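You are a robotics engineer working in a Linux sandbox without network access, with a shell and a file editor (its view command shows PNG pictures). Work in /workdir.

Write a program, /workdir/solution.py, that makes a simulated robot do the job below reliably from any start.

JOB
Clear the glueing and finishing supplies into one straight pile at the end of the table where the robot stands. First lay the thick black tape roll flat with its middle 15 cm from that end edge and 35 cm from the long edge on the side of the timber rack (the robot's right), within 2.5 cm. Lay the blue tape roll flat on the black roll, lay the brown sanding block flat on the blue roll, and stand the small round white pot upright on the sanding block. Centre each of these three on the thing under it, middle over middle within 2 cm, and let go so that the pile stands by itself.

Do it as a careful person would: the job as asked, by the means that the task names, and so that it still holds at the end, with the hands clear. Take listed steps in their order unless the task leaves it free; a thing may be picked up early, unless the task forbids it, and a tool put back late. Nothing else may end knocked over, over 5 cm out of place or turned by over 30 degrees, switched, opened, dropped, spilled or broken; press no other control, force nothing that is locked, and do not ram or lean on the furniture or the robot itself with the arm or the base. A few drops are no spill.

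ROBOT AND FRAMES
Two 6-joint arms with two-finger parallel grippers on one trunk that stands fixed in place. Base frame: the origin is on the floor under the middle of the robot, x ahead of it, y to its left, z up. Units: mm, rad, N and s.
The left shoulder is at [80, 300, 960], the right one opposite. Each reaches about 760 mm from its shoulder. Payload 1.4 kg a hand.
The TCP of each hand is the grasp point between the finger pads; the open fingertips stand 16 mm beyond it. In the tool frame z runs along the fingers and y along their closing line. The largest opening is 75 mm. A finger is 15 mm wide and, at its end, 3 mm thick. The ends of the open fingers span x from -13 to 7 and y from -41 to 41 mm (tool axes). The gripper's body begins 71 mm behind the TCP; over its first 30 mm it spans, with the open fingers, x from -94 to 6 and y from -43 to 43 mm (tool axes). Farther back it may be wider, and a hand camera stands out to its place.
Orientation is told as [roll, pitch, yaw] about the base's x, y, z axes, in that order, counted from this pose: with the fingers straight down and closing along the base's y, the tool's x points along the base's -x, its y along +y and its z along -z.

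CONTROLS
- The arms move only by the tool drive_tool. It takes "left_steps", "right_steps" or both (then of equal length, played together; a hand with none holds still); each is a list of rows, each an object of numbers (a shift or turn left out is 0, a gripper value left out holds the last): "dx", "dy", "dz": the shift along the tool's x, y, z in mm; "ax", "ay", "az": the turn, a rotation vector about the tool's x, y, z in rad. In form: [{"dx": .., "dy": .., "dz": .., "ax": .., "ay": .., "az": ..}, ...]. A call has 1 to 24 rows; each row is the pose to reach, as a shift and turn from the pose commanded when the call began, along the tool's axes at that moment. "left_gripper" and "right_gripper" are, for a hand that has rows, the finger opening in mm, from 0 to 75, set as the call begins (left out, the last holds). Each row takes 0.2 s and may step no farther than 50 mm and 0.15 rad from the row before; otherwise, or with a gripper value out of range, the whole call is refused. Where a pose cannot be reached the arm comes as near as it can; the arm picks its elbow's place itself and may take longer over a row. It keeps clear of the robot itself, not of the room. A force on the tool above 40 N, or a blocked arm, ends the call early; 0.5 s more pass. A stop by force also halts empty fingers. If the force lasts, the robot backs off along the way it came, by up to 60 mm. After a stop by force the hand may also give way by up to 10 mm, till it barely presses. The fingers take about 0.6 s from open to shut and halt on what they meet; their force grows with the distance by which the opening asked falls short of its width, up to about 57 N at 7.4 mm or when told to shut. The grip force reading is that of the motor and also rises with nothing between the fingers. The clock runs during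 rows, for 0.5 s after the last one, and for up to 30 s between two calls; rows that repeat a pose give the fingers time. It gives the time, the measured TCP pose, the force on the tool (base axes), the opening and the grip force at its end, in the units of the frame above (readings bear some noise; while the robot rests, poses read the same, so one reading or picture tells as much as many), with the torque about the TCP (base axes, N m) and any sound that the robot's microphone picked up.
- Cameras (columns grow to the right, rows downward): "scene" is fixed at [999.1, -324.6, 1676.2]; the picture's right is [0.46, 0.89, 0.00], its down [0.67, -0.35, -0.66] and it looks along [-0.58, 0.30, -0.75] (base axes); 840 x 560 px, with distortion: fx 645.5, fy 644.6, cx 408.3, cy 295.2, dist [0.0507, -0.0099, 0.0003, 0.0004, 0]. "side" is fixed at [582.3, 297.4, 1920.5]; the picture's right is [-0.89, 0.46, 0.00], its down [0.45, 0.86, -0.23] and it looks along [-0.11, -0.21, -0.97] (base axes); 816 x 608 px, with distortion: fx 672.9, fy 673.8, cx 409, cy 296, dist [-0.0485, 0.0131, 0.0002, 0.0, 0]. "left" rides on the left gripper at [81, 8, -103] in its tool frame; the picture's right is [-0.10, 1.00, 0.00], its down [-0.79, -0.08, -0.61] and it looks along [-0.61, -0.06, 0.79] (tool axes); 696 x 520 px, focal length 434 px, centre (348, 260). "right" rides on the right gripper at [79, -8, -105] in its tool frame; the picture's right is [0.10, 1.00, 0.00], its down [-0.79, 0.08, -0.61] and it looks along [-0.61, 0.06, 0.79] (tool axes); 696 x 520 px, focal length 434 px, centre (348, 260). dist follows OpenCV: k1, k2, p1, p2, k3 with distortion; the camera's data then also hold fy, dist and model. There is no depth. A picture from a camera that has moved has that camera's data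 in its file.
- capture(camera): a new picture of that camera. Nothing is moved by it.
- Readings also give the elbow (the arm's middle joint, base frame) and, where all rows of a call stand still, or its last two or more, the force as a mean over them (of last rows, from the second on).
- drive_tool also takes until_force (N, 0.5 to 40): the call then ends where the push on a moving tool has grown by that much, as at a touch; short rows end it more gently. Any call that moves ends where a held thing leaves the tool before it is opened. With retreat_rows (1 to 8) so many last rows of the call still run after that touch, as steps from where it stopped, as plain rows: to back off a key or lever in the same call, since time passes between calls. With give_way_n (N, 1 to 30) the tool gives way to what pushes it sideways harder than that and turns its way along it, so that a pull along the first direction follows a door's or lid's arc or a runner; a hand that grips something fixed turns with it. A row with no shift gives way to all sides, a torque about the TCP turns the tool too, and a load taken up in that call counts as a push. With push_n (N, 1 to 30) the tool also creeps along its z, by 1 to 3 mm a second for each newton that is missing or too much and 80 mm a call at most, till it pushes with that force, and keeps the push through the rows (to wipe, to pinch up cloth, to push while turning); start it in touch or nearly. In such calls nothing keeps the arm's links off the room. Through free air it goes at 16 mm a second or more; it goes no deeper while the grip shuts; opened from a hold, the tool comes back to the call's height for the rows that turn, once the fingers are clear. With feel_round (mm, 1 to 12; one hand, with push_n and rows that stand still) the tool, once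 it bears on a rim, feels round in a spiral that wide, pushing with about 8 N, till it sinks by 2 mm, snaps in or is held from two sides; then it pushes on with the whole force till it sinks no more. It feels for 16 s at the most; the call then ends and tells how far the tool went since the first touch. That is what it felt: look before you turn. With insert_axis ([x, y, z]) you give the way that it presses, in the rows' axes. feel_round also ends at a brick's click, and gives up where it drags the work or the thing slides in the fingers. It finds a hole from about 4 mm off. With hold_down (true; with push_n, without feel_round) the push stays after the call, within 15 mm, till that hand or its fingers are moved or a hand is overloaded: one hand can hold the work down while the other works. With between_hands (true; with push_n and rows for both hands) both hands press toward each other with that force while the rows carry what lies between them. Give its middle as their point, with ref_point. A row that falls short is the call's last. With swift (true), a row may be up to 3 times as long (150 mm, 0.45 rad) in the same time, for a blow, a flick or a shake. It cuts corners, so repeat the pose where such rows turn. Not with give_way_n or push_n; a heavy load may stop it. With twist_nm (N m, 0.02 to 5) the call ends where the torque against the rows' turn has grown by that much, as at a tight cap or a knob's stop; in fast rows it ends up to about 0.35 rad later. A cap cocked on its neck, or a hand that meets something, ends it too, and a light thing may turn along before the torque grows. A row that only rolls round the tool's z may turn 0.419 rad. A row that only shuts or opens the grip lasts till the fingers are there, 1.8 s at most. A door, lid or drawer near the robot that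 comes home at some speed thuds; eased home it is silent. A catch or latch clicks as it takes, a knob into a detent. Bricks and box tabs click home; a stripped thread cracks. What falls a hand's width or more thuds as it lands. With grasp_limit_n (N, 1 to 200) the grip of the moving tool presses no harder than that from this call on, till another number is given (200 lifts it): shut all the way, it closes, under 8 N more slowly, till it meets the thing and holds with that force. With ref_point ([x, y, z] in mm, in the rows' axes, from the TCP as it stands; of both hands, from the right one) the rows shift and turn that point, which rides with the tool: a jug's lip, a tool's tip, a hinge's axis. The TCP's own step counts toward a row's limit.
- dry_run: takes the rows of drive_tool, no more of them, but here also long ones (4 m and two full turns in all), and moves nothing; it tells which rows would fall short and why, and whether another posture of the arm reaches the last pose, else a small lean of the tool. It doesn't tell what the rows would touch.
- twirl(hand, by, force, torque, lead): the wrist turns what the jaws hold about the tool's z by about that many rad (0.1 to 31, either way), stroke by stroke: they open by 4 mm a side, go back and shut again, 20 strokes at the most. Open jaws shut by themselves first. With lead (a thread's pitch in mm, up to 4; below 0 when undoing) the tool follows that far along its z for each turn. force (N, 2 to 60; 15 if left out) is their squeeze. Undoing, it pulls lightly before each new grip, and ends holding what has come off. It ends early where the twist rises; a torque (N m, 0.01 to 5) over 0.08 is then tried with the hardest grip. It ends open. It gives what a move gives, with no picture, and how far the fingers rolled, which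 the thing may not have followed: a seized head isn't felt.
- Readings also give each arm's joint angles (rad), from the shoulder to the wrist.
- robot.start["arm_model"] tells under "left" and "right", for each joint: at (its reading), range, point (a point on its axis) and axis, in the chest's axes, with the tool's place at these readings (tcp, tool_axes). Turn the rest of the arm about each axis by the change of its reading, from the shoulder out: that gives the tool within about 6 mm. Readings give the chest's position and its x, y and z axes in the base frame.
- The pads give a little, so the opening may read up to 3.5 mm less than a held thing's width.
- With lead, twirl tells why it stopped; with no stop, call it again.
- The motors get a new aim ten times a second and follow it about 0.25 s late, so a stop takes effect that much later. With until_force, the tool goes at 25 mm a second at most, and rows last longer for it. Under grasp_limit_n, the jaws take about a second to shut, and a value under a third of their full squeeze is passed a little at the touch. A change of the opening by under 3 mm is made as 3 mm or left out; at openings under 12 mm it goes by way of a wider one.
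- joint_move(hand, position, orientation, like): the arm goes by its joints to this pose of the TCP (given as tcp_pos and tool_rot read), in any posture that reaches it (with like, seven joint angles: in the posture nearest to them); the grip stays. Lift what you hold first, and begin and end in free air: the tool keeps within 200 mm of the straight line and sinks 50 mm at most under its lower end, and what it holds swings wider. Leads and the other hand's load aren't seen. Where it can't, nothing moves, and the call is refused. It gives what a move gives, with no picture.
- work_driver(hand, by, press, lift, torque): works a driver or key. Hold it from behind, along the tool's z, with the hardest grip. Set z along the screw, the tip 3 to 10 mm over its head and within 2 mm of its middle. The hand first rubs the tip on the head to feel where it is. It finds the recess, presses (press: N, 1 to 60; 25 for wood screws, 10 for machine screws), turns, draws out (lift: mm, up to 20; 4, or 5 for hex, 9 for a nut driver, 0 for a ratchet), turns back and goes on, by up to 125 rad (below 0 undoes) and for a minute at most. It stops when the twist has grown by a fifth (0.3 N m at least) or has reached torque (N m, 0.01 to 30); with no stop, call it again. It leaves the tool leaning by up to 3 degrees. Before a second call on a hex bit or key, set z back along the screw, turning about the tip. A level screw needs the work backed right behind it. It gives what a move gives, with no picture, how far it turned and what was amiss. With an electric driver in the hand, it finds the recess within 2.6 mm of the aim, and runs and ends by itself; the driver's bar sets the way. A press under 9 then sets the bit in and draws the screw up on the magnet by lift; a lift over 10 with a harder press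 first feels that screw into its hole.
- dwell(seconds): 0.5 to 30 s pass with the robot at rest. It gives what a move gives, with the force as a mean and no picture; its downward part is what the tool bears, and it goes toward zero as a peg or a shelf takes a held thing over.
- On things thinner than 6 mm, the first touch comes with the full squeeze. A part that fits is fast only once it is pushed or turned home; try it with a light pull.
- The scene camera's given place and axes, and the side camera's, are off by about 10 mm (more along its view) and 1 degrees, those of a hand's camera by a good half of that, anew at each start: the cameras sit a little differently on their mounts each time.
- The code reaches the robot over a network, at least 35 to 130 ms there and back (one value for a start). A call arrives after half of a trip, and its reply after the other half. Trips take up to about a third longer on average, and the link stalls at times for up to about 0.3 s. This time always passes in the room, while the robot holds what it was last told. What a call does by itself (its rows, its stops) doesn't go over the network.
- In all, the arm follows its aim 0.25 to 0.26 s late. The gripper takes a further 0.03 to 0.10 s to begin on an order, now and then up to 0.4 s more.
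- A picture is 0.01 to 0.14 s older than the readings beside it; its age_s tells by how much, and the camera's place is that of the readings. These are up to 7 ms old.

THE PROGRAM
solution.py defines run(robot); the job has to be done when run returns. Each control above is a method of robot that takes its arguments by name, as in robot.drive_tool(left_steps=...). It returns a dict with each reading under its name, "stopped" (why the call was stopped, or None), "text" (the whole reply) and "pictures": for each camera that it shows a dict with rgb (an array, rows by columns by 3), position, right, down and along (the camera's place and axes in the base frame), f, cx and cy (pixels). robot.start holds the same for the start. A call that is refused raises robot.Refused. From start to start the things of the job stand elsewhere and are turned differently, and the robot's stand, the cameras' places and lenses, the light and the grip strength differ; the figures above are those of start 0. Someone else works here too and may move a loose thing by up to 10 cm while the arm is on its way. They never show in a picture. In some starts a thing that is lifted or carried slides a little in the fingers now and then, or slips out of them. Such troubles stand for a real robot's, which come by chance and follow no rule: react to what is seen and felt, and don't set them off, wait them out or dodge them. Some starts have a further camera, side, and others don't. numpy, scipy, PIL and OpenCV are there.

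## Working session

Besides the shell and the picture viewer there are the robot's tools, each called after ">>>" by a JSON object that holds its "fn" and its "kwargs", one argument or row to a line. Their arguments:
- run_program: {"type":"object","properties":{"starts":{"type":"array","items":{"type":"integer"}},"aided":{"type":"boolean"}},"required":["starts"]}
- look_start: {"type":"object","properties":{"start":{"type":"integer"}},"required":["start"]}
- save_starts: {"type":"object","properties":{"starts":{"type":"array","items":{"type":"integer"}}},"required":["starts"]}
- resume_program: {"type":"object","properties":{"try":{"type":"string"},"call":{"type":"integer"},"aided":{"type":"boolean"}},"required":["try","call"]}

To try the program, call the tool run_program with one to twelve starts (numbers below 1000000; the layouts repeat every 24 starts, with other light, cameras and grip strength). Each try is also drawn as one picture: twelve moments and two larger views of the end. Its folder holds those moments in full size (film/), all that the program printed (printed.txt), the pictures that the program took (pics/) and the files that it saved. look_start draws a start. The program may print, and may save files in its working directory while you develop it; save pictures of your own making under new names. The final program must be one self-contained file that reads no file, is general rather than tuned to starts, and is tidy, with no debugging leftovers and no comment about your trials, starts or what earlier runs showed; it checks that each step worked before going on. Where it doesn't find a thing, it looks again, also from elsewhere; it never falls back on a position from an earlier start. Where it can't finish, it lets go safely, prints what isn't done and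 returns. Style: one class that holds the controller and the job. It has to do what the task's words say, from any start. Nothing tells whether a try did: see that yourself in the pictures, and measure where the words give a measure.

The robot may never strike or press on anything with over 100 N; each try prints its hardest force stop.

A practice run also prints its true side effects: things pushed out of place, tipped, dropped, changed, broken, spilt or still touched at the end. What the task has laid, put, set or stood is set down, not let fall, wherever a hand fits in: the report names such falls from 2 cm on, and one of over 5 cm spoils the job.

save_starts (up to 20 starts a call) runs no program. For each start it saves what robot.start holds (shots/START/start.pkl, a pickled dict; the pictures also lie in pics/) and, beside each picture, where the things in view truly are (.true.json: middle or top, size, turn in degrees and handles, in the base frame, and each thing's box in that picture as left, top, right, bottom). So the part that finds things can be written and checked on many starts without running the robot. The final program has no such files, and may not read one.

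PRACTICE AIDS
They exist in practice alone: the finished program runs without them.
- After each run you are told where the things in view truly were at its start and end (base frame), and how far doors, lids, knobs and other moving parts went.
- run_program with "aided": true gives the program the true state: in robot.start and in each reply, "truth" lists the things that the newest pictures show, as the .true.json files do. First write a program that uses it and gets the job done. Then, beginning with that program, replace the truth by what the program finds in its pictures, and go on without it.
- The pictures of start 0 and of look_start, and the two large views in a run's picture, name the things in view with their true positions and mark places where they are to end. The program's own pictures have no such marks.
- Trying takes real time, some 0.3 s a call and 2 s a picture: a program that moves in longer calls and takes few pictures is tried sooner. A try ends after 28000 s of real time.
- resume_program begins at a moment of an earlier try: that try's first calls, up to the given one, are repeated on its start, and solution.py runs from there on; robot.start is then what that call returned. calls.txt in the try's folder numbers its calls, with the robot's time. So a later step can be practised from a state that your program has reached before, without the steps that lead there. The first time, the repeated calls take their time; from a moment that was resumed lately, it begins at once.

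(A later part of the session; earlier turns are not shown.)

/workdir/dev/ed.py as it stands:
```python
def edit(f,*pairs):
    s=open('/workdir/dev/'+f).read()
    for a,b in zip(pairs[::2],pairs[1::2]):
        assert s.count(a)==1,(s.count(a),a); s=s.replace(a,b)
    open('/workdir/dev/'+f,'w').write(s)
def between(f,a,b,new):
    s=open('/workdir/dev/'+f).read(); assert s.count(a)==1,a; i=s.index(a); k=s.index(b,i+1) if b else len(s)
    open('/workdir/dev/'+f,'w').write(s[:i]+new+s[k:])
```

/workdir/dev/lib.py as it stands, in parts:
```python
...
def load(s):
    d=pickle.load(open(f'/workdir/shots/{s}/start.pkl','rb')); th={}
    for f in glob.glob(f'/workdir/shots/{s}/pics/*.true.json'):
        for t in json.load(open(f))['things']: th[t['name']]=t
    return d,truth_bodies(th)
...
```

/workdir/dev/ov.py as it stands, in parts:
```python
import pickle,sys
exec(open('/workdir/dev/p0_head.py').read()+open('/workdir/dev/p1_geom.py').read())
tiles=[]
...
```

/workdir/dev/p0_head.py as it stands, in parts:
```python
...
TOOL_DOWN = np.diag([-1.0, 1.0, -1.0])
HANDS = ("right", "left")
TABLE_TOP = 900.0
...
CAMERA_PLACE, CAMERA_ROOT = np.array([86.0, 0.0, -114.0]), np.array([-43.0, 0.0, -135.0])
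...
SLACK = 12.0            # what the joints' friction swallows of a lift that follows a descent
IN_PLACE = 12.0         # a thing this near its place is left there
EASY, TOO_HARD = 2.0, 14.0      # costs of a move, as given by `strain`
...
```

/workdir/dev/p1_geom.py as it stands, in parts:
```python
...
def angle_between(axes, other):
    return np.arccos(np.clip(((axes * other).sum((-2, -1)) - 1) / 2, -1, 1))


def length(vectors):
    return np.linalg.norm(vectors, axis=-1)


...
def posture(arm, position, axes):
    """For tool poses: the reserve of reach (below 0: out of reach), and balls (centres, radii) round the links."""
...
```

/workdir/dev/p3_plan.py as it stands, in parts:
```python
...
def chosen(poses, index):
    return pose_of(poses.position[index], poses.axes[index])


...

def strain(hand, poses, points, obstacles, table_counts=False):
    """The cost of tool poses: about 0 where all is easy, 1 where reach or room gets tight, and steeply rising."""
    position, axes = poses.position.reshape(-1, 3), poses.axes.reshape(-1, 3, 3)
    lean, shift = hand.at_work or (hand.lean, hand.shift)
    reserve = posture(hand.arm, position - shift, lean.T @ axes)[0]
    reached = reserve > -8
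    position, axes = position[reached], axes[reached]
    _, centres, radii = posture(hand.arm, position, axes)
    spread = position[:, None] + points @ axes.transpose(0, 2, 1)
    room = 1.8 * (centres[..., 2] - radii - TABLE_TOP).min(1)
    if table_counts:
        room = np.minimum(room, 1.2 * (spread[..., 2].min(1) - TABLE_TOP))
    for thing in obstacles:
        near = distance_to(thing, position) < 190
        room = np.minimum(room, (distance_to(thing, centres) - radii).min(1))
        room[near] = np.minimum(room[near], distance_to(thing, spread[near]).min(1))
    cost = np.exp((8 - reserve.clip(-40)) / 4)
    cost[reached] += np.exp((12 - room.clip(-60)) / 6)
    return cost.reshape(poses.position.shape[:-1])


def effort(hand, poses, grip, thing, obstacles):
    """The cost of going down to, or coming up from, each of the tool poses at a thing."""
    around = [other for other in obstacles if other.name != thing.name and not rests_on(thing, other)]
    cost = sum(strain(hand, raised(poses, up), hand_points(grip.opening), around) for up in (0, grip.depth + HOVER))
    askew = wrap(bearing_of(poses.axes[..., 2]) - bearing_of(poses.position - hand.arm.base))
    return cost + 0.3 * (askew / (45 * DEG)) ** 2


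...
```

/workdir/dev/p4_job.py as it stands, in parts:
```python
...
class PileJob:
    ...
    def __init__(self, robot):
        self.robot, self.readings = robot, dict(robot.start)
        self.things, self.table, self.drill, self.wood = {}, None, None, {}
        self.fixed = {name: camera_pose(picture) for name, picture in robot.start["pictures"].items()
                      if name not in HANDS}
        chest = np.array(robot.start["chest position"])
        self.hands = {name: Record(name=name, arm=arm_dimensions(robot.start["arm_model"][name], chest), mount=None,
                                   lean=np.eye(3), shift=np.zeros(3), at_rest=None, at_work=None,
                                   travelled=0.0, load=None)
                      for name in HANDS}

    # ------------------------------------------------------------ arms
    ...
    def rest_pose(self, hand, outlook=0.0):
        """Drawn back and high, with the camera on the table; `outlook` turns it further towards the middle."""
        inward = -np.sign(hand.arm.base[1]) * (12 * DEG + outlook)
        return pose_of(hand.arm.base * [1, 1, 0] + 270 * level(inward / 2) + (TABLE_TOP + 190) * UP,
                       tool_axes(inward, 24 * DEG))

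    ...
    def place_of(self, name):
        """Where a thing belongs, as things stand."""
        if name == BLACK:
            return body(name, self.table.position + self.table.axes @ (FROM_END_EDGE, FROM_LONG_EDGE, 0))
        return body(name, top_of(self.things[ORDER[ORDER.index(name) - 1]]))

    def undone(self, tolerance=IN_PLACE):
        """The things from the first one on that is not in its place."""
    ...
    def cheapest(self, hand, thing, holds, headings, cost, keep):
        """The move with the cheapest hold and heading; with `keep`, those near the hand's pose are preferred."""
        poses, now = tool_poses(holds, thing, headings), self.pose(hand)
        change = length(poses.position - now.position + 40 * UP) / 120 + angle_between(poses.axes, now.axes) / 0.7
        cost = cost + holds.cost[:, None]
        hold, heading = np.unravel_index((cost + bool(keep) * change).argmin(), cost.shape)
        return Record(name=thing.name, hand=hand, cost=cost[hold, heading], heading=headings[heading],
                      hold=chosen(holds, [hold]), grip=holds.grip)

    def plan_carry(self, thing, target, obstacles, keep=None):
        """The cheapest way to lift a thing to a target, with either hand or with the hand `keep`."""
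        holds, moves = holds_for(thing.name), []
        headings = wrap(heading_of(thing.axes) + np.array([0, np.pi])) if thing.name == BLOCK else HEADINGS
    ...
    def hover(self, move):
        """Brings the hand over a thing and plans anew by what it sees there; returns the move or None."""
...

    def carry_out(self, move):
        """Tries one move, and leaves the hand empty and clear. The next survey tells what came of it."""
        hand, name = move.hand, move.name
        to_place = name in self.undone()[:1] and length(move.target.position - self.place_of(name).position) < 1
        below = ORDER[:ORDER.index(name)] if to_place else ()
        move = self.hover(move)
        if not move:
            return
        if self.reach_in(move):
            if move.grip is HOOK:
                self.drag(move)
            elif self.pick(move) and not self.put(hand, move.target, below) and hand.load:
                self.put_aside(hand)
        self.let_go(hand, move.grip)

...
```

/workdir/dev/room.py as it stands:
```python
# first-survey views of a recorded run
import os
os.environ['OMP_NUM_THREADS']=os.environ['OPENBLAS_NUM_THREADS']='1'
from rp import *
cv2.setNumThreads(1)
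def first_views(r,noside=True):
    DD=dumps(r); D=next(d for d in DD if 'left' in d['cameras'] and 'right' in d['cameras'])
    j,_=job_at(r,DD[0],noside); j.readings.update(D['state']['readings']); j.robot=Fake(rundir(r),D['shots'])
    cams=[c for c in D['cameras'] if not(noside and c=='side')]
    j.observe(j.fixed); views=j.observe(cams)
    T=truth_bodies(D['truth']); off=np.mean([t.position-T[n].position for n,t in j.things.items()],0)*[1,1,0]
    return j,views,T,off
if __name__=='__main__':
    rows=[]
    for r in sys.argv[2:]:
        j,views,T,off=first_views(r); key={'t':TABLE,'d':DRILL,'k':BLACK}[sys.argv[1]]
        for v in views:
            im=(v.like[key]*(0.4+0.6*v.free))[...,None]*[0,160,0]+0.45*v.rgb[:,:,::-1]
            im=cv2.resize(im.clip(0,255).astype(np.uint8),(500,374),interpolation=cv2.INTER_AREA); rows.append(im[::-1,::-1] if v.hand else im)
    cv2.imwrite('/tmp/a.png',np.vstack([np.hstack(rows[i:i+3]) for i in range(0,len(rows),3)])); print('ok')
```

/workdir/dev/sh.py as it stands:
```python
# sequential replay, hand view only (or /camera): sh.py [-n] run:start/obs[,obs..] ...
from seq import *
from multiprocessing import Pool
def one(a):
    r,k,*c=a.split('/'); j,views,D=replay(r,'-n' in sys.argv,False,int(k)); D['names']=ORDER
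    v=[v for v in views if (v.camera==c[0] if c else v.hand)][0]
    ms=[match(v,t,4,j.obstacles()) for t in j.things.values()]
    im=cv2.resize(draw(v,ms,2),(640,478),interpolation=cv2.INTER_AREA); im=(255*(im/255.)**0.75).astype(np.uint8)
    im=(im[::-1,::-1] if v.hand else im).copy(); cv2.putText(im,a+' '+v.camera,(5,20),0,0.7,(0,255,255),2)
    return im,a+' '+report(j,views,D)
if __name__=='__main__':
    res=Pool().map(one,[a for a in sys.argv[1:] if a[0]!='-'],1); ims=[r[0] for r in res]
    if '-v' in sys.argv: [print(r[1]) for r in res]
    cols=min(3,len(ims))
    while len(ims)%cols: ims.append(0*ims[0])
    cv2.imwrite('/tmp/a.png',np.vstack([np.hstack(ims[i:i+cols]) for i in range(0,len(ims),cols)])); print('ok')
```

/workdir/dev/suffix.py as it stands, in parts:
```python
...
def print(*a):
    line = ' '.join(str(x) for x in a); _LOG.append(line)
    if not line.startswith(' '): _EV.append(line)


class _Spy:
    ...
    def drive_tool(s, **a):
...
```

```bash
cd /workdir/dev && cat suffix.py build.sh lg.py; ls /workdir /workdir/runs 2>/dev/null | head -50
```

```text
# ================================================================ development only
import pickle as _pickle, time as _time, traceback as _traceback, copy as _copy
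_NAMES = {BLACK: 'duct tape', BLUE: 'masking tape', BLOCK: 'sanding block', POT: 'glue pot'}
_SHORT = {BLACK: 'black', BLUE: 'blue', BLOCK: 'block', POT: 'pot'}
np.set_printoptions(precision=1, suppress=True, linewidth=200)
import builtins as _b
_LOG = []; _EV = []


def print(*a):
    line = ' '.join(str(x) for x in a); _LOG.append(line)
    if not line.startswith(' '): _EV.append(line)


class _Spy:
    def __init__(s, robot):
        s.r = robot; s.Refused = robot.Refused; s.start = dict(robot.start); s.truth = {}; s.n = 0; s.shots = []; s.log = []
        if 'right' not in s.start['pictures']:
            s.start['pictures'] = {c: robot.capture(camera=c)['pictures'][c] for c in ('scene', 'side', 'right', 'left')}
        if NO_SIDE:
            s.start['pictures'] = {k: v for k, v in s.start['pictures'].items() if k != 'side'}
        s.take(robot.start)
    def take(s, rep):
        for t in rep.get('truth') or []: s.truth[t['name']] = t
        return rep
    def capture(s, camera):
        s.n += 1; rep = s.take(s.r.capture(camera=camera))
        s.shots.append((s.n, camera, {k: v for k, v in rep['pictures'][camera].items() if k != 'rgb'})); return rep
    def drive_tool(s, **a):
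        s.n += 1; rep = s.take(s.r.drive_tool(**a)); h = 'left' if 'left_steps' in a else 'right'
        rows = a[h + '_steps']; s.log.append((s.n, a, {k: v for k, v in rep.items() if k not in ('text', 'truth', 'pictures')}))
        extra = [l for l in rep['text'].split('\n') if not l.startswith(('left', 'right', 'chest', 'clock', 'truth'))]
        print('  #%d %s n=%d d=%.0f %s -> %s F%s gap %.1f %.0fN t=%.0f %s %s' % (s.n, h, len(rows), np.linalg.norm([rows[-1][k] for k in ('dx', 'dy', 'dz')]),
              {k: v for k, v in a.items() if not k.endswith('steps')}, np.array(rep[h + '_tcp_pos']), np.array(rep[h + '_ft_force']), rep[h + '_finger_gap'], rep[h + '_finger_force'], rep['clock'], (rep['stopped'] or '')[:90], ' | '.join(e for e in extra if e != rep['stopped'])[:200]))
        return rep


class _Job(PileJob):
    dumps = []
    def observe(s, cameras):
        names = ORDER
        state = _copy.deepcopy({k: v for k, v in vars(s).items() if k != 'robot'})
        state['readings'] = {k: v for k, v in state['readings'].items() if k not in ('pictures', 'truth', 'text')}
        s.robot.shots = []; t = _time.process_time()
        views = super().observe(cameras)
        s.dumps.append(dict(state=state, cameras=list(cameras), names=list(names), shots=s.robot.shots, truth=_copy.deepcopy(s.robot.truth)))
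        line = ' obs%d #%d' % (len(s.dumps) - 1, s.robot.n)
        for v in views:
            if v.hand: line += ' %s lean%s shift%s' % (v.camera[0], turn_vector(v.hand.lean) / DEG, v.hand.shift)
        print(line, 'cpu %.1f' % (_time.process_time() - t))
        for n in names:
            if n not in s.things: print('     %s LOST' % _SHORT[n], s.robot.truth.get(_NAMES[n], '')); continue
            th = s.things[n]; line = '     %s %s tilt %.1f' % (_SHORT[n], middle(th), np.arccos(min(1, th.axes[2, 2])) / DEG)
            tr = s.robot.truth.get(_NAMES[n])
            if tr: line += ' ERR%s truetilt %s' % (middle(th) - tr['centre'], tr.get('tilt'))
            if n in s.loads():
                l = s.loads()[n].load; line += ' inhand%s' % middle(l)
            print(line, ' '.join('%s %.2f/%.2f' % (v.camera[:2], m.support, m.seen) for v in views for m in [match(v, th, 3, s.obstacles())]))
        return views
    def survey(s):
        first = not s.table; old = s.drill; super().survey(); tr = s.robot.truth
        if old and (length(old.position - s.drill.position) > 8 or angle_between(old.axes, s.drill.axes) > 0.1): print('DRILL MOVED', s.drill.position, round(heading_of(s.drill.axes) / DEG))
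        if not first: return
        print(' table', s.table and (s.table.position, round(heading_of(s.table.axes) / DEG, 1)), 'near table end' in tr and np.array(tr['near table end']['top']) - [140, 450, 0],
              'drill', s.drill and (s.drill.position, round(heading_of(s.drill.axes) / DEG)), tr.get('number 5 battery pack', {}).get('centre'), '')
    def next_move(s, name):
        t = _time.process_time(); m = super().next_move(name)
        if getattr(m, 'hand', None): print('MOVE for', _SHORT[name], ':', _SHORT[m.name] + '-drag' * (m.grip is HOOK), m.hand.name, '->', m.target.position, 'cost %.1f' % m.cost, 'hold', m.hold.position, 'pitch %.0f heading %.0f' % (np.arcsin(m.hold.axes[0, 0, 2]) / DEG, m.heading / DEG), 'cpu %.1f' % (_time.process_time() - t))
        return m
    def draw_back(s, outlook=0.0):
        if outlook: print('OUTLOOK %.0f' % (outlook / DEG))
        super().draw_back(outlook)
    def hover(s, move):
        r = super().hover(move); print('HOVER', r and 'cost %.1f pitch %.0f heading %.0f' % (r.cost, np.arcsin(r.hold.axes[0, 0, 2]) / DEG, r.heading / DEG)); return r
    def reach_in(s, move):
        r = super().reach_in(move); print('REACH', r); return r
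    def pick(s, move):
        r = super().pick(move); print('PICK', r); return r
    def build(s):
        try: super().build()
        except Exception: print(_traceback.format_exc()[-600:]); raise
    def put(s, *a, **k):
        r = super().put(*a, **k); print('PUT', r); return r


def run(robot):
    spy = _Spy(robot); job = _Job(spy); _LOG.clear(); _EV.clear(); _Job.dumps = []
    try:
        job.work()
    except Exception:
        print(_traceback.format_exc())
    finally:
        _pickle.dump(dict(dumps=job.dumps, log=spy.log), open('dump.pkl', 'wb'))
        open('log.txt', 'w').write('\n'.join(_LOG) + '\n')
        short = [' '.join(e.split()[4:6]) + ' c' + e.split('cost ')[1].split()[0] if e.startswith('MOVE') else e for e in _EV if not e.endswith('True') and not e.startswith('HOVER cost')]
        _b.print('; '.join(short))
#!/bin/bash
# build.sh final | dev | noside
cd /workdir; cat dev/p[0-4]_*.py > solution.py
if [ "$1" != final ]; then echo "NO_SIDE = $([ "$1" = noside ] && echo True || echo False)" >> solution.py; cat dev/suffix.py >> solution.py; fi
python3 -c "import solution" && wc -l solution.py
import sys,re,glob
r,s=sys.argv[1].split(':'); L=open(glob.glob(f'/workdir/runs/{int(r):03d}_start{s}')[0]+'/log.txt').read().split('\n')
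if len(sys.argv)==2:
    last=''
    for l in L:
        m=re.match(r' obs(\d+) #(\d+)',l)
        if m: last='obs%s #%s'%m.groups()
        if l and not l.startswith(' ') and not l.startswith(('HOVER cost','REACH True','PICK True')) or 'LOST' in l or ('stopped' in l and 'as was asked' not in l): print(last,'|',l[:170])
    sys.exit()
a,b=int(sys.argv[2]),int(sys.argv[3]); only=sys.argv[4:]; cur=0
for l in L:
    m=re.match(r' +(?:obs\d+ )?#(\d+)',l)
    if m: cur=int(m.group(1))
    if a<=cur<=b:
        if l.startswith('     ') and only and l.split()[0] not in only: continue
        l=re.sub(r'\[ +','[',re.sub(r' +',' ',l)).replace('right','R').replace('left','L').replace("'",'').replace('_gripper','g').replace('until_force','uf').replace(' {}','')
        l=re.sub(r' cpu [\d.]+','',l); l=re.sub(r'stopped in row (\d+) \(.*?\): the force on the tool changed.*',r'TOUCH\1',l)
        print(l[:190].strip())
/workdir:
dev
kin.py
mont.py
pics
runs
shots
solution.py
start0
summ.py

/workdir/runs:
003_start0
004_start0
005_start1
005_start15
005_start2
005_start23
005_start3
005_start8
006_start1
006_start2
006_start23
006_start8
007_start10
007_start11
007_start12
007_start13
007_start2
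007_start3
007_start4
007_start5
007_start6
007_start9
008_start14
008_start15
008_start16
008_start17
008_start18
008_start19
008_start20
008_start21
008_start22
008_start24
008_start4
008_start6
009_start6
010_start15
011_start15
012_start15
```

```bash
cd /workdir/dev && python3 lg.py 13:54; echo; python3 lg.py 13:60 | head -30; ls ../runs | tail -14
```

```text
obs0 #3 |      pot LOST {'name': 'glue pot', 'centre': [438.0, -171.0, 923.0], 'size': [84.0, 82.0, 45.0], 'yaw': 158.0, 'tilt': 0, 'foot_top_z': [900.0, 945.0]}
obs1 #6 | MOVE for black : black right -> [557.7  13.2 900. ] cost 0.2 hold [[  0.  -46.   36.9]] pitch 42 heading 8 cpu 0.2
obs9 #33 | PUT True
obs10 #40 | MOVE for blue : blue left -> [566.8  14.7 948. ] cost 0.2 hold [[  0.  -46.   21.9]] pitch 42 heading -16 cpu 0.2
obs19 #69 | PUT True
obs20 #75 | MOVE for block : block left -> [568.7  12.8 973. ] cost 1.4 hold [[-24.    0.   22.7]] pitch 44 heading -1 cpu 0.1
obs28 #100 | PUT True
obs29 #106 | MOVE for pot : pot left -> [ 572.6    8.6 1003. ] cost 0.3 hold [[  0.  -38.   39.4]] pitch 46 heading -64 cpu 0.1
obs31 #112 | REACH False
obs32 #120 | MOVE for pot : pot right -> [ 572.6    8.6 1003. ] cost 0.4 hold [[ 0.  38.  38.8]] pitch 51 heading 16 cpu 0.1
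obs40 #145 | PUT True
obs41 #151 | The pile stands.

obs1 #6 | MOVE for black : blue left -> [558.9 -43.2 900. ] cost 2.2 hold [[  0.  -46.   21.9]] pitch 42 heading -24 cpu 6.1
obs10 #35 | PUT True
obs11 #42 | MOVE for black : blue left -> [513.9 -43.1 900. ] cost 5.8 hold [[  0.  -46.   21.9]] pitch 42 heading -32 cpu 66.4
obs19 #68 | PUT True
obs20 #74 | MOVE for black : black-drag right -> [549.5 181.8 900. ] cost 4.9 hold [[-35.6  -0.   54.8]] pitch 42 heading 8 cpu 11.5
obs24 #91 | MOVE for black : block left -> [649.1  46.6 900. ] cost 4.8 hold [[-12.    0.   22.4]] pitch 46 heading -0 cpu 11.3
obs32 #116 | PUT True
obs33 #122 | MOVE for black : black right -> [549.5 181.8 900. ] cost 2.8 hold [[ 0.  46.  35.1]] pitch 56 heading 16 cpu 3.3
obs44 #157 | PUT True
obs45 #163 | MOVE for blue : blue left -> [546.5 170.7 948. ] cost 0.9 hold [[  0.  -46.   22.2]] pitch 36 heading -40 cpu 0.3
obs53 #189 | PUT True
obs54 #195 | MOVE for block : block left -> [603.9 -43.3 900. ] cost 9.6 hold [[-24.    0.   22.7]] pitch 44 heading -23 cpu 18.1
obs64 #226 | PUT True
obs65 #232 | MOVE for block : block left -> [548.8 169.8 973. ] cost 4.0 hold [[-34.    0.   21.8]] pitch 52 heading -32 cpu 17.6
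obs73 #258 | PUT True
obs74 #264 | MOVE for pot : pot left -> [ 549.4  168.8 1003. ] cost 0.7 hold [[  0.  -38.   38.5]] pitch 54 heading -72 cpu 0.1
obs74 #264 | HOVER None
obs75 #272 | MOVE for pot : pot left -> [ 549.3  168.7 1003. ] cost 0.7 hold [[  0.  -38.   38.5]] pitch 54 heading -72 cpu 0.1
obs75 #272 | HOVER None
obs76 #280 | MOVE for pot : pot left -> [ 549.3  168.7 1003. ] cost 0.7 hold [[  0.  -38.   38.5]] pitch 54 heading -72 cpu 0.1
obs76 #280 | HOVER None
obs77 #288 | MOVE for pot : pot left -> [ 549.3  168.6 1003. ] cost 0.7 hold [[  0.  -38.   38.5]] pitch 54 heading -72 cpu 0.1
obs77 #288 | HOVER None
obs78 #296 | MOVE for pot : pot left -> [ 549.3  168.6 1003. ] cost 0.7 hold [[  0.  -38.   38.5]] pitch 54 heading -72 cpu 0.1
obs78 #296 | HOVER None
obs79 #304 | MOVE for pot : pot left -> [ 549.3  168.6 1003. ] cost 0.7 hold [[  0.  -38.   38.5]] pitch 54 heading -72 cpu 0.1
obs79 #304 | HOVER None
obs80 #312 | MOVE for pot : pot left -> [ 549.3  168.7 1003. ] cost 0.7 hold [[  0.  -38.   38.5]] pitch 54 heading -72 cpu 0.1
obs80 #312 | HOVER None
obs81 #320 | MOVE for pot : pot left -> [ 549.3  168.6 1003. ] cost 0.7 hold [[  0.  -38.   38.5]] pitch 54 heading -72 cpu 0.1
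011_start15
012_start15
013_start48
013_start49
013_start50
013_start51
013_start52
013_start53
013_start54
013_start56
013_start57
013_start58
013_start59
013_start60
```

```bash
cd /workdir/dev && python3 lg.py 13:54 104 122 pot; echo; python3 lg.py 13:60 262 272 pot; grep -n "^ *\(10[5-9]\|11[0-2]\)\b" ../runs/013_start54/calls.txt | cut -c1-400
```

```text
obs29 #106 r lean[-1.8 -0.1 1.7] shift[0.9 -23.5 0. ] l lean[-0.7 2.6 -0.5] shift[6. -23.8 -1.2]
pot [441.9 -195.2 922.5] tilt 0.0 ERR[3.9 -24.2 -0.5] truetilt 0 sc 0.00/0.00 ri 1.00/1.00 le 0.00/0.00
MOVE for pot : pot L -> [572.6 8.6 1003. ] cost 0.3 hold [[0. -38. 39.4]] pitch 46 heading -64
#107 L n=20 d=483 {Lg: 38.0} -> [385.4 -162.2 983.1] F[-4.5 7.5 -1.7] gap 38.0 0N t=128
obs30 #109 l lean[2.8 2.2 0.5] shift[9.1 -15.4 -11.1]
pot [441.9 -195.2 922.5] tilt 0.0 ERR[3.9 -24.2 -0.5] truetilt 0 le 0.86/0.95 sc 0.00/0.00
HOVER cost 0.3 pitch 44 heading -64
#110 L n=4 d=20 {Lg: 38.0} -> [387.7 -171.6 984.4] F[-4. 6.1 -1.9] gap 38.0 0N t=130
obs31 #112 l lean[2.8 2.2 0.3] shift[9.1 -16.6 -10.8]
pot [507.2 -257.8 922.5] tilt 0.0 ERR[4.2 -25.8 -0.5] truetilt 0 le 0.96/0.80 sc 1.00/0.74
REACH False
#113 L n=6 d=0 {Lg: 38.0} -> [387.7 -171.7 984.5] F[-3.3 5.5 -2.9] gap 38.0 0N t=133
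#114 L n=9 d=58 -> [388. -171.9 985.8] F[-3.4 4.9 -2. ] gap 38.0 0N t=134
#115 L n=8 d=49 -> [376.2 -153.6 1012.7] F[0.8 -1.7 -3.5] gap 38.0 0N t=136
#116 L n=4 d=18 -> [371.5 -147.4 1028.3] F[-0.3 -0.4 -3.4] gap 38.0 0N t=137
#117 L n=19 d=450 {Lg: 75.0} -> [320.7 298.7 1092.5] F[-2.4 -1.3 -4.3] gap 74.9 0N t=142
obs32 #120 r lean[-2.1 -0.1 1.7] shift[1.4 -23.7 1. ] l lean[-0.6 2.5 -0.5] shift[5.6 -23.4 -1.5]
pot [507.1 -257.9 922.5] tilt 0.0 ERR[4.1 -25.9 -0.5] truetilt 0 sc 1.00/0.74 ri 0.97/0.99 le 0.00/0.00
MOVE for pot : pot R -> [572.6 8.6 1003. ] cost 0.4 hold [[0. 38. 38.8]] pitch 51 heading 16
#121 R n=9 d=193 {Rg: 38.0} -> [470.6 -205.7 982.8] F[1.1 -0.3 2.3] gap 37.6 0N t=145

obs74 #264 r lean[-3.1 -0.3 2.8] shift[-3.7 -16.4 -3.2] l lean[1.7 -0.5 0.6] shift[-5.1 -16.8 5.9]
pot [435.8 -273.4 922.5] tilt 0.0 ERR[-2.2 -14.4 -0.5] truetilt 0 sc 1.00/1.00 ri 0.99/1.00 le 0.00/0.00
MOVE for pot : pot L -> [549.4 168.8 1003. ] cost 0.7 hold [[0. -38. 38.5]] pitch 54 heading -72
#265 L n=23 d=546 {Lg: 38.0} -> [394.9 -213. 990. ] F[-3.9 7.3 -1.8] gap 38.1 0N t=396
#266 L n=3 d=38 {Lg: 38.0} -> [394.9 -213. 990.1] F[-2.9 7. -2.3] gap 38.1 0N t=397
#267 L n=3 d=38 {Lg: 38.0} -> [394.9 -213.1 990.1] F[-4.2 7.3 -1.9] gap 38.1 0N t=398
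#268 L n=3 d=38 {Lg: 38.0} -> [394.9 -213.1 990.1] F[-2.9 6.4 -1.8] gap 38.1 0N t=399
HOVER None
#269 L n=21 d=515 {Lg: 75.0} -> [338.4 283.3 1083. ] F[-3. -1.1 -2.4] gap 75.0 0N t=404
obs75 #272 r lean[-3. -0.3 2.9] shift[-3.7 -15.6 -3.2] l lean[1.9 -0.7 0.6] shift[-5.4 -17.5 5.7]
pot [435.8 -273.4 922.5] tilt 0.0 ERR[-2.2 -14.4 -0.5] truetilt 0 sc 1.00/1.00 ri 1.00/1.00 le 0.00/0.00
MOVE for pot : pot L -> [549.3 168.7 1003. ] cost 0.7 hold [[0. -38. 38.5]] pitch 54 heading -72
105:105 122.7 s capture
106:106 122.8 s capture
107:107 128.3 s drive_tool
108:108 128.5 s capture
109:109 128.6 s capture
110:110 130.1 s drive_tool
111:111 130.2 s capture
112:112 130.4 s capture
```

```bash
cd /workdir && cp solution.py dev/solution_run013.py && cat > solution.py <<'E'
import numpy as np
from scipy.spatial.transform import Rotation
D=np.diag([-1.,1,-1])
def run(robot):
    r=dict(robot.start)
    def ax(h): return Rotation.from_euler('xyz',r[h+'_tool_rot']).as_matrix()@D
    def row(h,d):
        v=np.array(d,float)@ax(h); return dict(dx=float(v[0]),dy=float(v[1]),dz=float(v[2]))
    def show(): print({k:np.round(r[k],2).tolist() for k in r if k.endswith(('tcp_pos','tool_rot','elbow','angles'))})
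    show()
    for d in ((0,-30,0),(0,0,40),(30,0,0),(0,0,-30),(30,-40,0)):
        print(d, robot.dry_run(left_steps=[row('left',d)])['text'][:500])
    # move the right hand outward and try again
    for step in range(3):
        r.update(robot.drive_tool(right_steps=[row('right',np.array((-10,-40,10))*t) for t in (0.25,0.5,0.75,1)])); print('right at',r['right_tcp_pos'])
        for d in ((0,-30,0),(0,-60,0),(0,-100,0),(0,0,40),(0,0,100)):
            print(d, robot.dry_run(left_steps=[row('left',d)])['text'][:300])
E
```

```text
(no output)
```

>>> {"fn": "resume_program", "kwargs": {
  "try": "013_start54",
  "call": 113
}}

```text
start 54: the program ran to its end; ended at 139 s after 23 calls; force stops 0; side effects: none; picture: runs/014_start54/film.png
truly, at the start (base frame, mm): duct tape middle [608.0, -191.0, 924.0], turned -2.0 degrees; near table end top [540.0, 140.0, 900.0], turned -90.0 degrees; masking tape middle [669.0, 240.0, 912.0], turned -14.0 degrees; sanding block middle [530.0, 145.0, 915.0], turned 0.0 degrees; glue pot middle [438.0, -171.0, 923.0], turned 158.0 degrees; number 5 battery pack middle [539.0, 396.0, 925.0], turned 80.0 degrees; cordless screwdriver middle [536.0, 379.0, 1039.0], turned 80.0 degrees; cordless screwdriver direction switch middle [533.0, 389.0, 1065.0], slid to 5.0 (shut -5.0, open 5.0); cordless screwdriver gear switch middle [538.0, 388.0, 1130.0], slid to 0.0 (shut 0.0, open 11.0); cordless screwdriver clutch ring middle [549.0, 450.0, 1098.0], turned to 270.0 degrees (shut 0.0, open 270.0); cordless screwdriver chuck middle [555.0, 487.0, 1098.0], turned to 0.0 degrees (shut 0.0, open 360.0)
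truly, at the end (base frame, mm): duct tape middle [559.0, 42.0, 924.0], turned 14.0 degrees; near table end top [540.0, 140.0, 900.0], turned -90.0 degrees; masking tape middle [561.0, 40.0, 960.0], turned -41.0 degrees; sanding block middle [566.0, 37.0, 988.0], turned -31.0 degrees; glue pot middle [503.0, -232.0, 923.0], turned 154.0 degrees
truly, parts that move: cordless screwdriver direction switch slides from -5 (shut) to 5 (open) mm: 5 at the start, 5 to 5 on the way, 5 at the end; cordless screwdriver gear switch slides from 0 (shut) to 11 (open) mm: 0 at the start, 0 to 0 on the way, 0 at the end; cordless screwdriver clutch ring turns from 0 (shut) to 270 (open) degrees: 270 at the start, 270 to 270 on the way, 270 at the end; cordless screwdriver chuck turns from 0 (shut) to 360 (open) degrees: 0 at the start, 0 to 0 on the way, 0 at the end
ool_rot': [0.21, -0.82, -1.26], 'left_joint angles': [0.98, 0.61, 0.0, 1.2, 0.49, 1.57, -0.2], 'left_elbow': [156.0, 157.8, 1175.9], 'right_tcp_pos': [325.6, -245.6, 1094.8], 'right_tool_rot': [0.04, -0.43, 0.16], 'right_joint angles': [0.18, -0.14, 0.0, 1.5, 1.35, 1.53, 0.01], 'right_elbow': [43.1, -303.2, 1220.8]}
(0, -30, 0) left hand would fall short: row 1 (row 1: the arm would meet the other arm; short by 30.0 mm and 0.0 rad; no clear posture reaches the last pose from here; it does with the tool turned by [-0.227, -0.122, -0.035] rad about the base axes)
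(0, 0, 40) every row is in reach
(30, 0, 0) left hand would fall short: row 1 (row 1: the arm would meet the other arm; short by 20.0 mm and 0.0 rad; another posture of the arm reaches the last pose)
(0, 0, -30) every row is in reach
(30, -40, 0) left hand would fall short: row 1 (row 1: the arm would meet the other arm; short by 50.0 mm and 0.0 rad; no clear posture reaches the last pose from here; it does with the tool turned by [-0.227, -0.122, -0.035] rad about the base axes)
right at [316.5, -286.8, 1102.7]
(0, -30, 0) every row is in reach
(0, -60, 0) left hand would fall short: row 1 (row 1: the arm would meet the other arm; short by 18.0 mm and 0.0 rad; no clear posture reaches the last pose from here; it does with the tool turned by [-0.122, -0.209, 0.105] rad about the base axes)
(0, -100, 0) left hand would fall short: row 1 (row 1: the arm would meet the other arm; short by 57.0 mm and 0.0 rad; no clear posture reaches the last pose from here; it does with the tool turned by [-0.471, -0.227, -0.07] rad about the base axes)
(0, 0, 40) every row is in reach
(0, 0, 100) every row is in reach
right at [305.6, -326.7, 1111.7]
(0, -30, 0) every row is in reach
(0, -60, 0) every row is in reach
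(0, -100, 0) left hand would fall short: row 1 (row 1: the arm is stretched; short by 28.0 mm and 0.0 rad; no clear posture reaches the last pose from here; it does with the tool turned by [-0.227, -0.122, -0.035] rad about the base axes)
(0, 0, 40) every row is in reach
(0, 0, 100) every row is in reach
right at [297.9, -352.1, 1118.7]
(0, -30, 0) every row is in reach
(0, -60, 0) every row is in reach
(0, -100, 0) left hand would fall short: row 1 (row 1: the arm is stretched; short by 28.0 mm and 0.0 rad; no clear posture reaches the last pose from here; it does with the tool turned by [-0.227, -0.122, -0.035] rad about the base axes)
(0, 0, 40) every row is in reach
(0, 0, 100) every row is in reach
```

```bash
cd /workdir/dev && ./build.sh noside && cat > t21.py <<'E'
import sys,glob,pickle,numpy as np
sys.path.insert(0,'/workdir')
import solution as S
from solution import *
res=[]
for d in sorted(glob.glob('/workdir/runs/0*_start*')):
    try: D=pickle.load(open(d+'/dump.pkl','rb'))
    except Exception as e: continue
    if not D['dumps']: continue
    hands=D['dumps'][0]['state']['hands']
    out=[]
    for n,a,rep in D['log']:
        B=[]
        for h in HANDS:
            ax=Rotation.from_euler('xyz',rep[h+'_tool_rot']).as_matrix()@TOOL_DOWN
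            p=np.array(rep[h+'_tcp_pos'])
            arm=hands[h].arm; arm.camera=CAMERA_PLACE
            _,c,r=posture(arm,p[None],ax[None])
            B.append((np.vstack([c[0],p]),np.r_[r,40]))
        dist=length(B[0][0][:,None]-B[1][0])-B[0][1][:,None]-B[1][1]
        i,j=np.unravel_index(dist.argmin(),dist.shape)
        out.append((round(dist.min()),n,i,j))
    res.append((min(out),d[-11:]))
for r in sorted(res)[:14]: print(r)
E
python3 t21.py; cat t5.py t14.py t16.py | head -150
```

```text
1503 solution.py
from lib import *
np.set_printoptions(precision=0,suppress=True)
def job_for(s):
    d,T=load(s); j=PileJob(Record(start=d)); j.table=T[TABLE]; j.drill=T[DRILL]; j.things={n:T[n] for n in ORDER}; return j
def show(m):
    if not getattr(m,'hand',None): return 'NONE c%.1f'%m.cost
    return '%s%s %s c%.1f p%.0f h%.0f %s'%(m.name.split()[0],'-DRAG%.0f'%length(m.pull) if m.grip is HOOK else '',m.hand.name[0],m.cost,np.arcsin(m.hold.axes[0,0,2]*0+np.hypot(*m.hold.axes[0,:2,2]))/DEG,m.heading/DEG,m.target.position[:2])
def apply(j,m):
    if m.grip is HOOK: j.things[m.name]=body(m.name,j.things[m.name].position+m.pull)
    else:
        t=body(m.name,m.target.position,bearing_of(m.target.position-m.hand.arm.base)); j.things[m.name]=t
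def one(s):
    j=job_for(s); line='%2d'%s; t=time.time()
    for k in range(9):
        n=(j.undone() or [None])[0]
        if not n: break
        m=j.next_move(n); line+=' | '+show(m)
        if m.cost>TOO_HARD: break
        apply(j,m)
    return line+' %.0fs'%(time.time()-t)
if __name__=='__main__':
    from multiprocessing import Pool
    with Pool(4) as p:
        for l in p.imap(one,[s for s in range(24) if s!=7]): print(l,flush=True)
from t5 import *
def case(a):
    s,k,seed=a
    rng=np.random.default_rng(seed); j=job_for(s); name=ORDER[k]; t=time.time()
    for n in ORDER[:k]: j.things[n]=j.place_of(n)
    th=j.things[name]
    for _ in range(200):
        new=body(name,th.position+rng.uniform(50,100)*level(np.array(rng.uniform(0,2*np.pi))),heading_of(th.axes)+(name==BLOCK)*rng.uniform(-.3,.3))
        loc=(new.position-j.table.position)@j.table.axes
        if min(loc[:2])<SHAPES[name].radius: continue
        rim=filled(vertices(name,16))@new.axes.T+new.position
        if min(distance_to(o,rim).min() for o in j.obstacles(name))>10: break
    j.things[name]=new; line='%2d %s seed %d %s->%s'%(s,name.split()[0],seed,th.position[:2],new.position[:2]); worst=0
    for i in range(9):
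        n=(j.undone() or [None])[0]
        if not n: break
        m=j.next_move(n); line+=' | '+show(m); worst=max(worst,m.cost)
        if m.cost>TOO_HARD: break
        apply(j,m)
    return (worst if not j.undone() else 999),line+' %.0fs'%(time.time()-t)
if __name__=='__main__':
    from multiprocessing import Pool
    base=int(sys.argv[1]); cases=[(s,k,base+100*s+k) for s in range(24) if s!=7 for k in range(4)]
    with Pool(2) as p:
        for w,l in p.imap(case,cases): print('%.1f'%w,l,flush=True)
from t5 import *
def run_case(s,k,pos,extra={}):
    j=job_for(s); name=ORDER[k]
    for n in ORDER[:k]: j.things[n]=j.place_of(n)
    j.things[name]=body(name,[*pos,900]); line='%d'%s
    for n,p in extra.items(): j.things[n]=body(n,[*p,900])
    return j
def finish(j):
    line=''; t=time.time()
    for i in range(9):
        n=(j.undone() or [None])[0]
        if not n: break
        m=j.next_move(n); line+=' | '+show(m)
        if m.cost>TOO_HARD: break
        apply(j,m)
    print(line,'%.0fs'%(time.time()-t))
def why(j,name):
    th=j.things[name]; tg=j.place_of(name)
    for skip in [()]+[(o.name,) for o in j.obstacles(name)]+[tuple(o.name for o in j.obstacles(name))]:
        obs=[o for o in j.obstacles() if o.name not in skip]
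        print('   without',skip,show(j.plan_carry(th,tg,obs)), SHAPES[name].core and show(j.plan_drag(th,tg,obs)) if len(obs)>1 else '')
if __name__=='__main__':
  for c in [(15,1,(705,-28)),(6,2,(607,149)),(18,2,(565,229)),(22,1,(715,207))]:
    j=run_case(*c); print(c); why(j,ORDER[c[1]]); finish(j)
```

View /workdir/runs/014_start54/film.png

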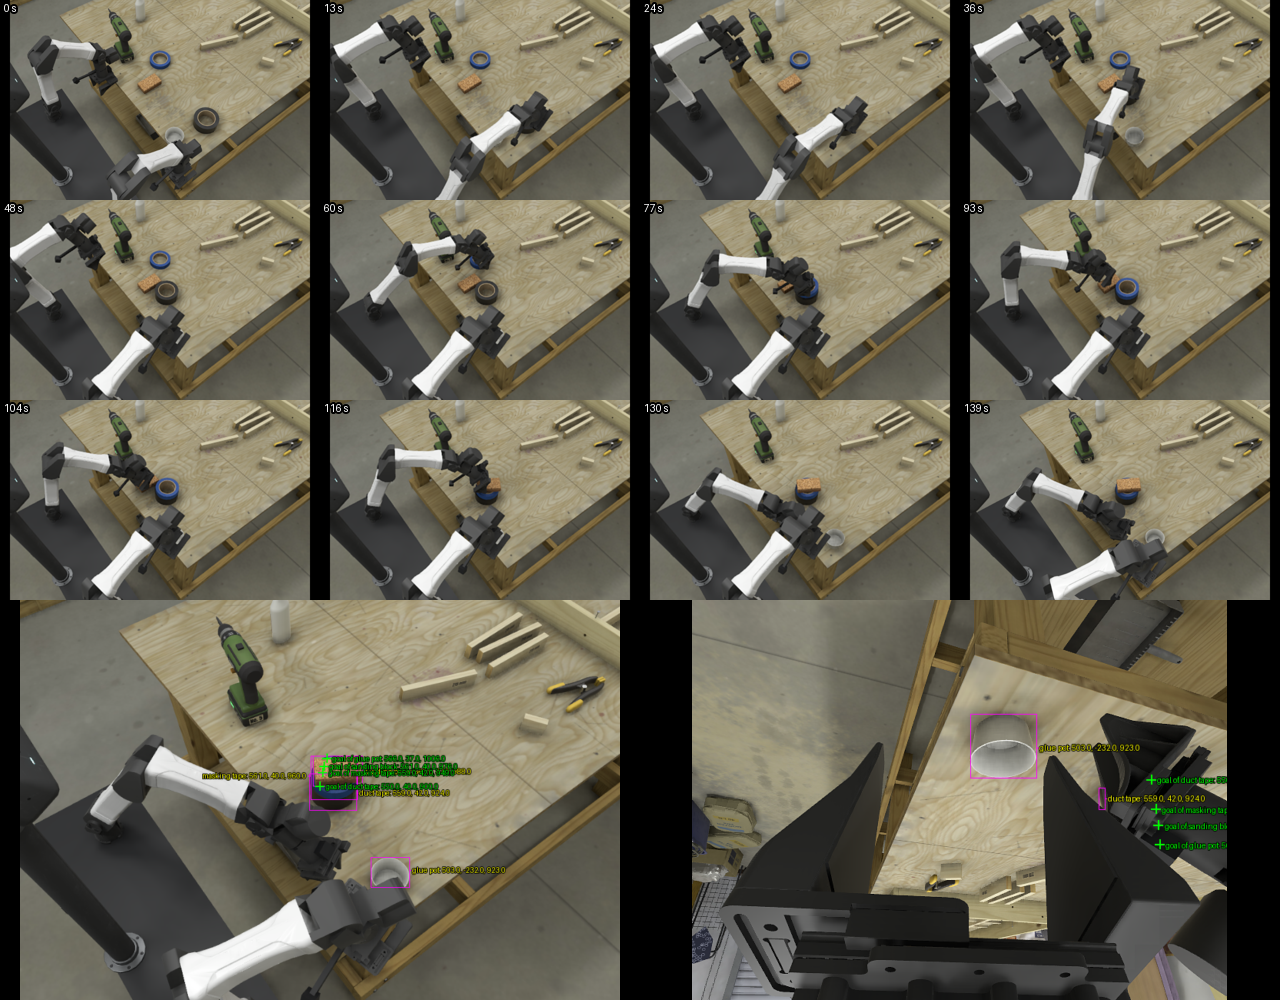

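```bash
cd /workdir/dev && ls ../runs/013_start54 ../runs/013_start54/* | head -20; grep -n "dump" seq.py sh.py rb.py | head
```

```text
../runs/013_start54/calls.txt
../runs/013_start54/dump.pkl
../runs/013_start54/film.png
../runs/013_start54/log.txt
../runs/013_start54/printed.txt
../runs/013_start54/solution.py

../runs/013_start54:
calls.txt
dump.pkl
film
film.png
log.txt
pics
printed.txt
solution.py

../runs/013_start54/film:
00_0s.png
01_16s.png
seq.py:7:    P=pickle.load(open(rundir(r)+'/dump.pkl','rb')); DD,log=P['dumps'],P['log']
rb.py:5:RUNS=[f.split('/')[3].replace('_start',':') for f in sorted(glob.glob('/workdir/runs/0*/dump.pkl')) if f.split('/')[3][:3]>='007' and f.split('/')[3][:3] not in('011','012')]
rb.py:10:        if 'side' in dumps(r)[0]['cameras']: out.append((r,False))
rb.py:15:        j,views,T,off=first_views(r,noside); pickle.dump((vars(j),[v.camera for v in views],T,off),open(f,'wb'))
```

```bash
cd /workdir/dev && sed -i 's/except Exception as e: continue/except Exception as e: print(d,repr(e)[:80]); continue/' t21.py && python3 t21.py | tail -5; head -20 seq.py; grep -n "def dumps" -A8 *.py | head -30
```

```text
# sequential replay of recorded runs through the present perception: seq.py [-n] [-v] run[:start] ...
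import os
os.environ['OMP_NUM_THREADS']=os.environ['OPENBLAS_NUM_THREADS']='1'
from rp import *
cv2.setNumThreads(1)
def replay(r,noside=False,verbose=False,stop=None):
    P=pickle.load(open(rundir(r)+'/dump.pkl','rb')); DD,log=P['dumps'],P['log']
    j,_=job_at(r,DD[0],noside); done=DD[0]['shots'][0][0]; out=[]; off=0; cpu=0; bad=0; errs=[]
    for k,D in enumerate(DD):
        first=D['shots'][0][0]
        for n,a,rep in log:
            if done<n<first:
                j.readings.update(rep); h=j.hands['left' if 'left_steps' in a else 'right']; g=a.get(h.name+'_gripper'); w=a[h.name+'_steps'][-1]; h.travelled+=np.linalg.norm([w[c] for c in ('dx','dy','dz')])+200*np.linalg.norm([w[c] for c in ('ax','ay','az')])
                if g==0 and len(a[h.name+'_steps'])==6 and j.things:
                    t=min(j.things.values(),key=lambda t:length(top_of(t)-j.pose(h).position)); 
                    dl=D['state']['hands'][h.name].load
                    if dl and dl.name in j.things: t=j.things[dl.name]
                    h.load=seen_from(j.pose(h),t)
                elif h.load and g: name=h.load.name; h.load=None; name in j.things and j.settle(j.things[name])
                if h.load and j.gap(h)<SHAPES[h.load.name].held[0]: j.things.pop(h.load.name,None); h.load=None
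rp.py:18:def dumps(r): return pickle.load(open(rundir(r)+'/dump.pkl','rb'))['dumps']
rp.py-19-def job_at(r,D,noside=False):
rp.py-20-    j=PileJob.__new__(PileJob); vars(j).update(copy.deepcopy(D['state'])); j.robot=Fake(rundir(r),D['shots'])
rp.py-21-    for h in j.hands.values(): vars(h).setdefault('at_rest',None); vars(h).setdefault('at_work',None); vars(h).setdefault('travelled',300)
rp.py-22-    if noside: j.fixed.pop('side',None)
rp.py-23-    return j,[c for c in D['cameras'] if not(noside and c=='side')]
rp.py-24-def report(j,views,D):
rp.py-25-    out=' '.join('%s lean%s shift%s'%(v.camera[0],turn_vector(v.hand.lean)/DEG,v.hand.shift) for v in views if v.hand)
rp.py-26-    for n in D['names']:
```

```bash
cd /workdir/dev && sed -i "s/^    if not D\['dumps'\]: continue/    if not isinstance(D,dict) or not D.get('dumps') or 'log' not in D: continue/" t21.py && python3 t21.py; ls /workdir/runs/*/dump.pkl | wc -l; cat t21.py | head -12
```

```text
48
import sys,glob,pickle,numpy as np
sys.path.insert(0,'/workdir')
import solution as S
from solution import *
res=[]
for d in sorted(glob.glob('/workdir/runs/0*_start*')):
    try: D=pickle.load(open(d+'/dump.pkl','rb'))
    except Exception as e: print(d,repr(e)[:80]); continue
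    if not isinstance(D,dict) or not D.get('dumps') or 'log' not in D: continue
    hands=D['dumps'][0]['state']['hands']
    out=[]
    for n,a,rep in D['log']:
```

```bash
cd /workdir/dev && sed -i "s/^from solution import \*/from solution import *\nfrom builtins import print/" t21.py && python3 t21.py; head -20 lib.py
```

```text
/workdir/runs/003_start0 FileNotFoundError(2, 'No such file or directory')
/workdir/runs/009_start6 FileNotFoundError(2, 'No such file or directory')
/workdir/runs/014_start54 FileNotFoundError(2, 'No such file or directory')
((29, 337, np.int64(30), np.int64(20)), '013_start60')
((40, 113, np.int64(30), np.int64(20)), '013_start54')
((73, 118, np.int64(22), np.int64(30)), '007_start12')
((91, 257, np.int64(22), np.int64(30)), '/006_start8')
((119, 154, np.int64(30), np.int64(20)), '/008_start6')
((120, 120, np.int64(22), np.int64(30)), '008_start21')
((127, 71, np.int64(22), np.int64(22)), '013_start58')
((143, 84, np.int64(22), np.int64(22)), '007_start10')
((151, 144, np.int64(22), np.int64(30)), '012_start15')
((157, 133, np.int64(30), np.int64(20)), '008_start17')
((168, 96, np.int64(22), np.int64(30)), '010_start15')
((168, 211, np.int64(30), np.int64(21)), '006_start23')
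((176, 125, np.int64(30), np.int64(30)), '008_start16')
((180, 120, np.int64(30), np.int64(21)), '013_start56')
import pickle,sys,json,glob,os,time
for _f in sorted(glob.glob('/workdir/dev/p[0-4]_*.py')): exec(compile(open(_f).read(),_f,'exec'))
DBG=[]
NAMES={BLACK:'duct tape',BLUE:'masking tape',BLOCK:'sanding block',POT:'glue pot'}
STARTS=sorted(int(p.split('/')[-2]) for p in glob.glob('/workdir/shots/*/start.pkl'))
def load(s):
    d=pickle.load(open(f'/workdir/shots/{s}/start.pkl','rb')); th={}
    for f in glob.glob(f'/workdir/shots/{s}/pics/*.true.json'):
        for t in json.load(open(f))['things']: th[t['name']]=t
    return d,truth_bodies(th)
def truth_bodies(th):
    T={n:body(n,[*th[m]['centre'][:2],th[m]['foot_top_z'][0]],th[m]['yaw']*DEG*(n==BLOCK)) for n,m in NAMES.items() if m in th}
    if 'number 5 battery pack' in th: b=th['number 5 battery pack']; T[DRILL]=body(DRILL,[*b['centre'][:2],900],b['yaw']*DEG)
    if 'near table end' in th: e=th['near table end']['top']; T[TABLE]=body(TABLE,[e[0]-140,e[1]-450,900])
    return T
def toolpose(d,h): return pose_of(d[h+'_tcp_pos'],Rotation.from_euler('xyz',d[h+'_tool_rot']).as_matrix()@TOOL_DOWN)
def campose(p): return pose_of(p['position'],np.array([p['right'],p['down'],p['along']]).T)
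def fixedview(d,c):
    p=d['pictures'][c]; v=view_of(p,campose(p))
    for h in HANDS:
```

```bash
cd /workdir/dev && cp p3_plan.py old/p3_c6.py && cp p4_job.py old/p4_c6.py && cat > /tmp/e.py <<'E'
import sys; sys.path.insert(0,'/workdir/dev')
from ed import *
edit('p0_head.py','''IN_PLACE = 12.0 ''','''ARMS_APART = 130.0      # the least distance between the two arms' middle lines
IN_PLACE = 12.0 ''')
edit('p3_plan.py','''    room = 1.8 * (centres[..., 2] - radii - TABLE_TOP).min(1)
''','''    apart = length(np.concatenate([centres[:, 12:24:2], position[:, None]], 1)[:, :, None] - hand.neighbour)
    room = np.minimum(1.8 * (centres[..., 2] - radii - TABLE_TOP).min(1), apart.min((1, 2)) - ARMS_APART)
''')
edit('p4_job.py','''                                   travelled=0.0, load=None)
                      for name in HANDS}
''','''                                   travelled=0.0, load=None, tried=[])
                      for name in HANDS}
        for name, other in zip(HANDS, HANDS[::-1]):
            self.hands[name].neighbour = forearm(self.hands[other].arm, self.rest_pose(self.hands[other]))
''','''        """The move with the cheapest hold and heading; with `keep`, those near the hand's pose are preferred."""
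''','''        """The move with the cheapest hold and heading, shunning grips that were tried and left the thing there.

        With `keep`, those near the hand's pose are preferred.
        """
''','''        cost = cost + holds.cost[:, None]
        hold, heading = np.unravel_index((cost + bool(keep) * change).argmin(), cost.shape)
        return Record(name=thing.name, hand=hand, cost=cost[hold, heading], heading=headings[heading],
                      hold=chosen(holds, [hold]), grip=holds.grip)
''','''        cost = cost + holds.cost[:, None]
        for pose in hand.tried:
            cost += np.exp(-(length(poses.position - pose.position) / 50) ** 2
                           - (angle_between(poses.axes, pose.axes) / 0.5) ** 2)
        hold, heading = np.unravel_index((cost + bool(keep) * change).argmin(), cost.shape)
        return Record(name=thing.name, hand=hand, cost=cost[hold, heading], heading=headings[heading],
                      hold=chosen(holds, [hold]), grip=holds.grip, pose=chosen(poses, (hold, heading)))
''','''    def carry_out(self, move):
        """Tries one move, and leaves the hand empty and clear. The next survey tells what came of it."""
        hand, name = move.hand, move.name
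        to_place = name in self.undone()[:1] and length(move.target.position - self.place_of(name).position) < 1
        below = ORDER[:ORDER.index(name)] if to_place else ()
        move = self.hover(move)
        if not move:
''','''    def carry_out(self, planned):
        """Tries one move, and leaves the hand empty and clear. The next survey tells what came of it."""
        hand, name = planned.hand, planned.name
        to_place = name in self.undone()[:1] and length(planned.target.position - self.place_of(name).position) < 1
        below = ORDER[:ORDER.index(name)] if to_place else ()
        move = self.hover(planned)
        hand.tried.append((move or planned).pose)
        if not move:
''')
E
python3 /tmp/e.py; python3 - <<'E'
import re
s=open('/workdir/dev/p3_plan.py').read()
print(s[s.index('def strain'):s.index('def effort')])
E
```

```text
def strain(hand, poses, points, obstacles, table_counts=False):
    """The cost of tool poses: about 0 where all is easy, 1 where reach or room gets tight, and steeply rising."""
    position, axes = poses.position.reshape(-1, 3), poses.axes.reshape(-1, 3, 3)
    lean, shift = hand.at_work or (hand.lean, hand.shift)
    reserve = posture(hand.arm, position - shift, lean.T @ axes)[0]
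    reached = reserve > -8
    position, axes = position[reached], axes[reached]
    _, centres, radii = posture(hand.arm, position, axes)
    spread = position[:, None] + points @ axes.transpose(0, 2, 1)
    apart = length(np.concatenate([centres[:, 12:24:2], position[:, None]], 1)[:, :, None] - hand.neighbour)
    room = np.minimum(1.8 * (centres[..., 2] - radii - TABLE_TOP).min(1), apart.min((1, 2)) - ARMS_APART)
    if table_counts:
        room = np.minimum(room, 1.2 * (spread[..., 2].min(1) - TABLE_TOP))
    for thing in obstacles:
        near = distance_to(thing, position) < 190
        room = np.minimum(room, (distance_to(thing, centres) - radii).min(1))
        room[near] = np.minimum(room[near], distance_to(thing, spread[near]).min(1))
    cost = np.exp((8 - reserve.clip(-40)) / 4)
    cost[reached] += np.exp((12 - room.clip(-60)) / 6)
    return cost.reshape(poses.position.shape[:-1])
```

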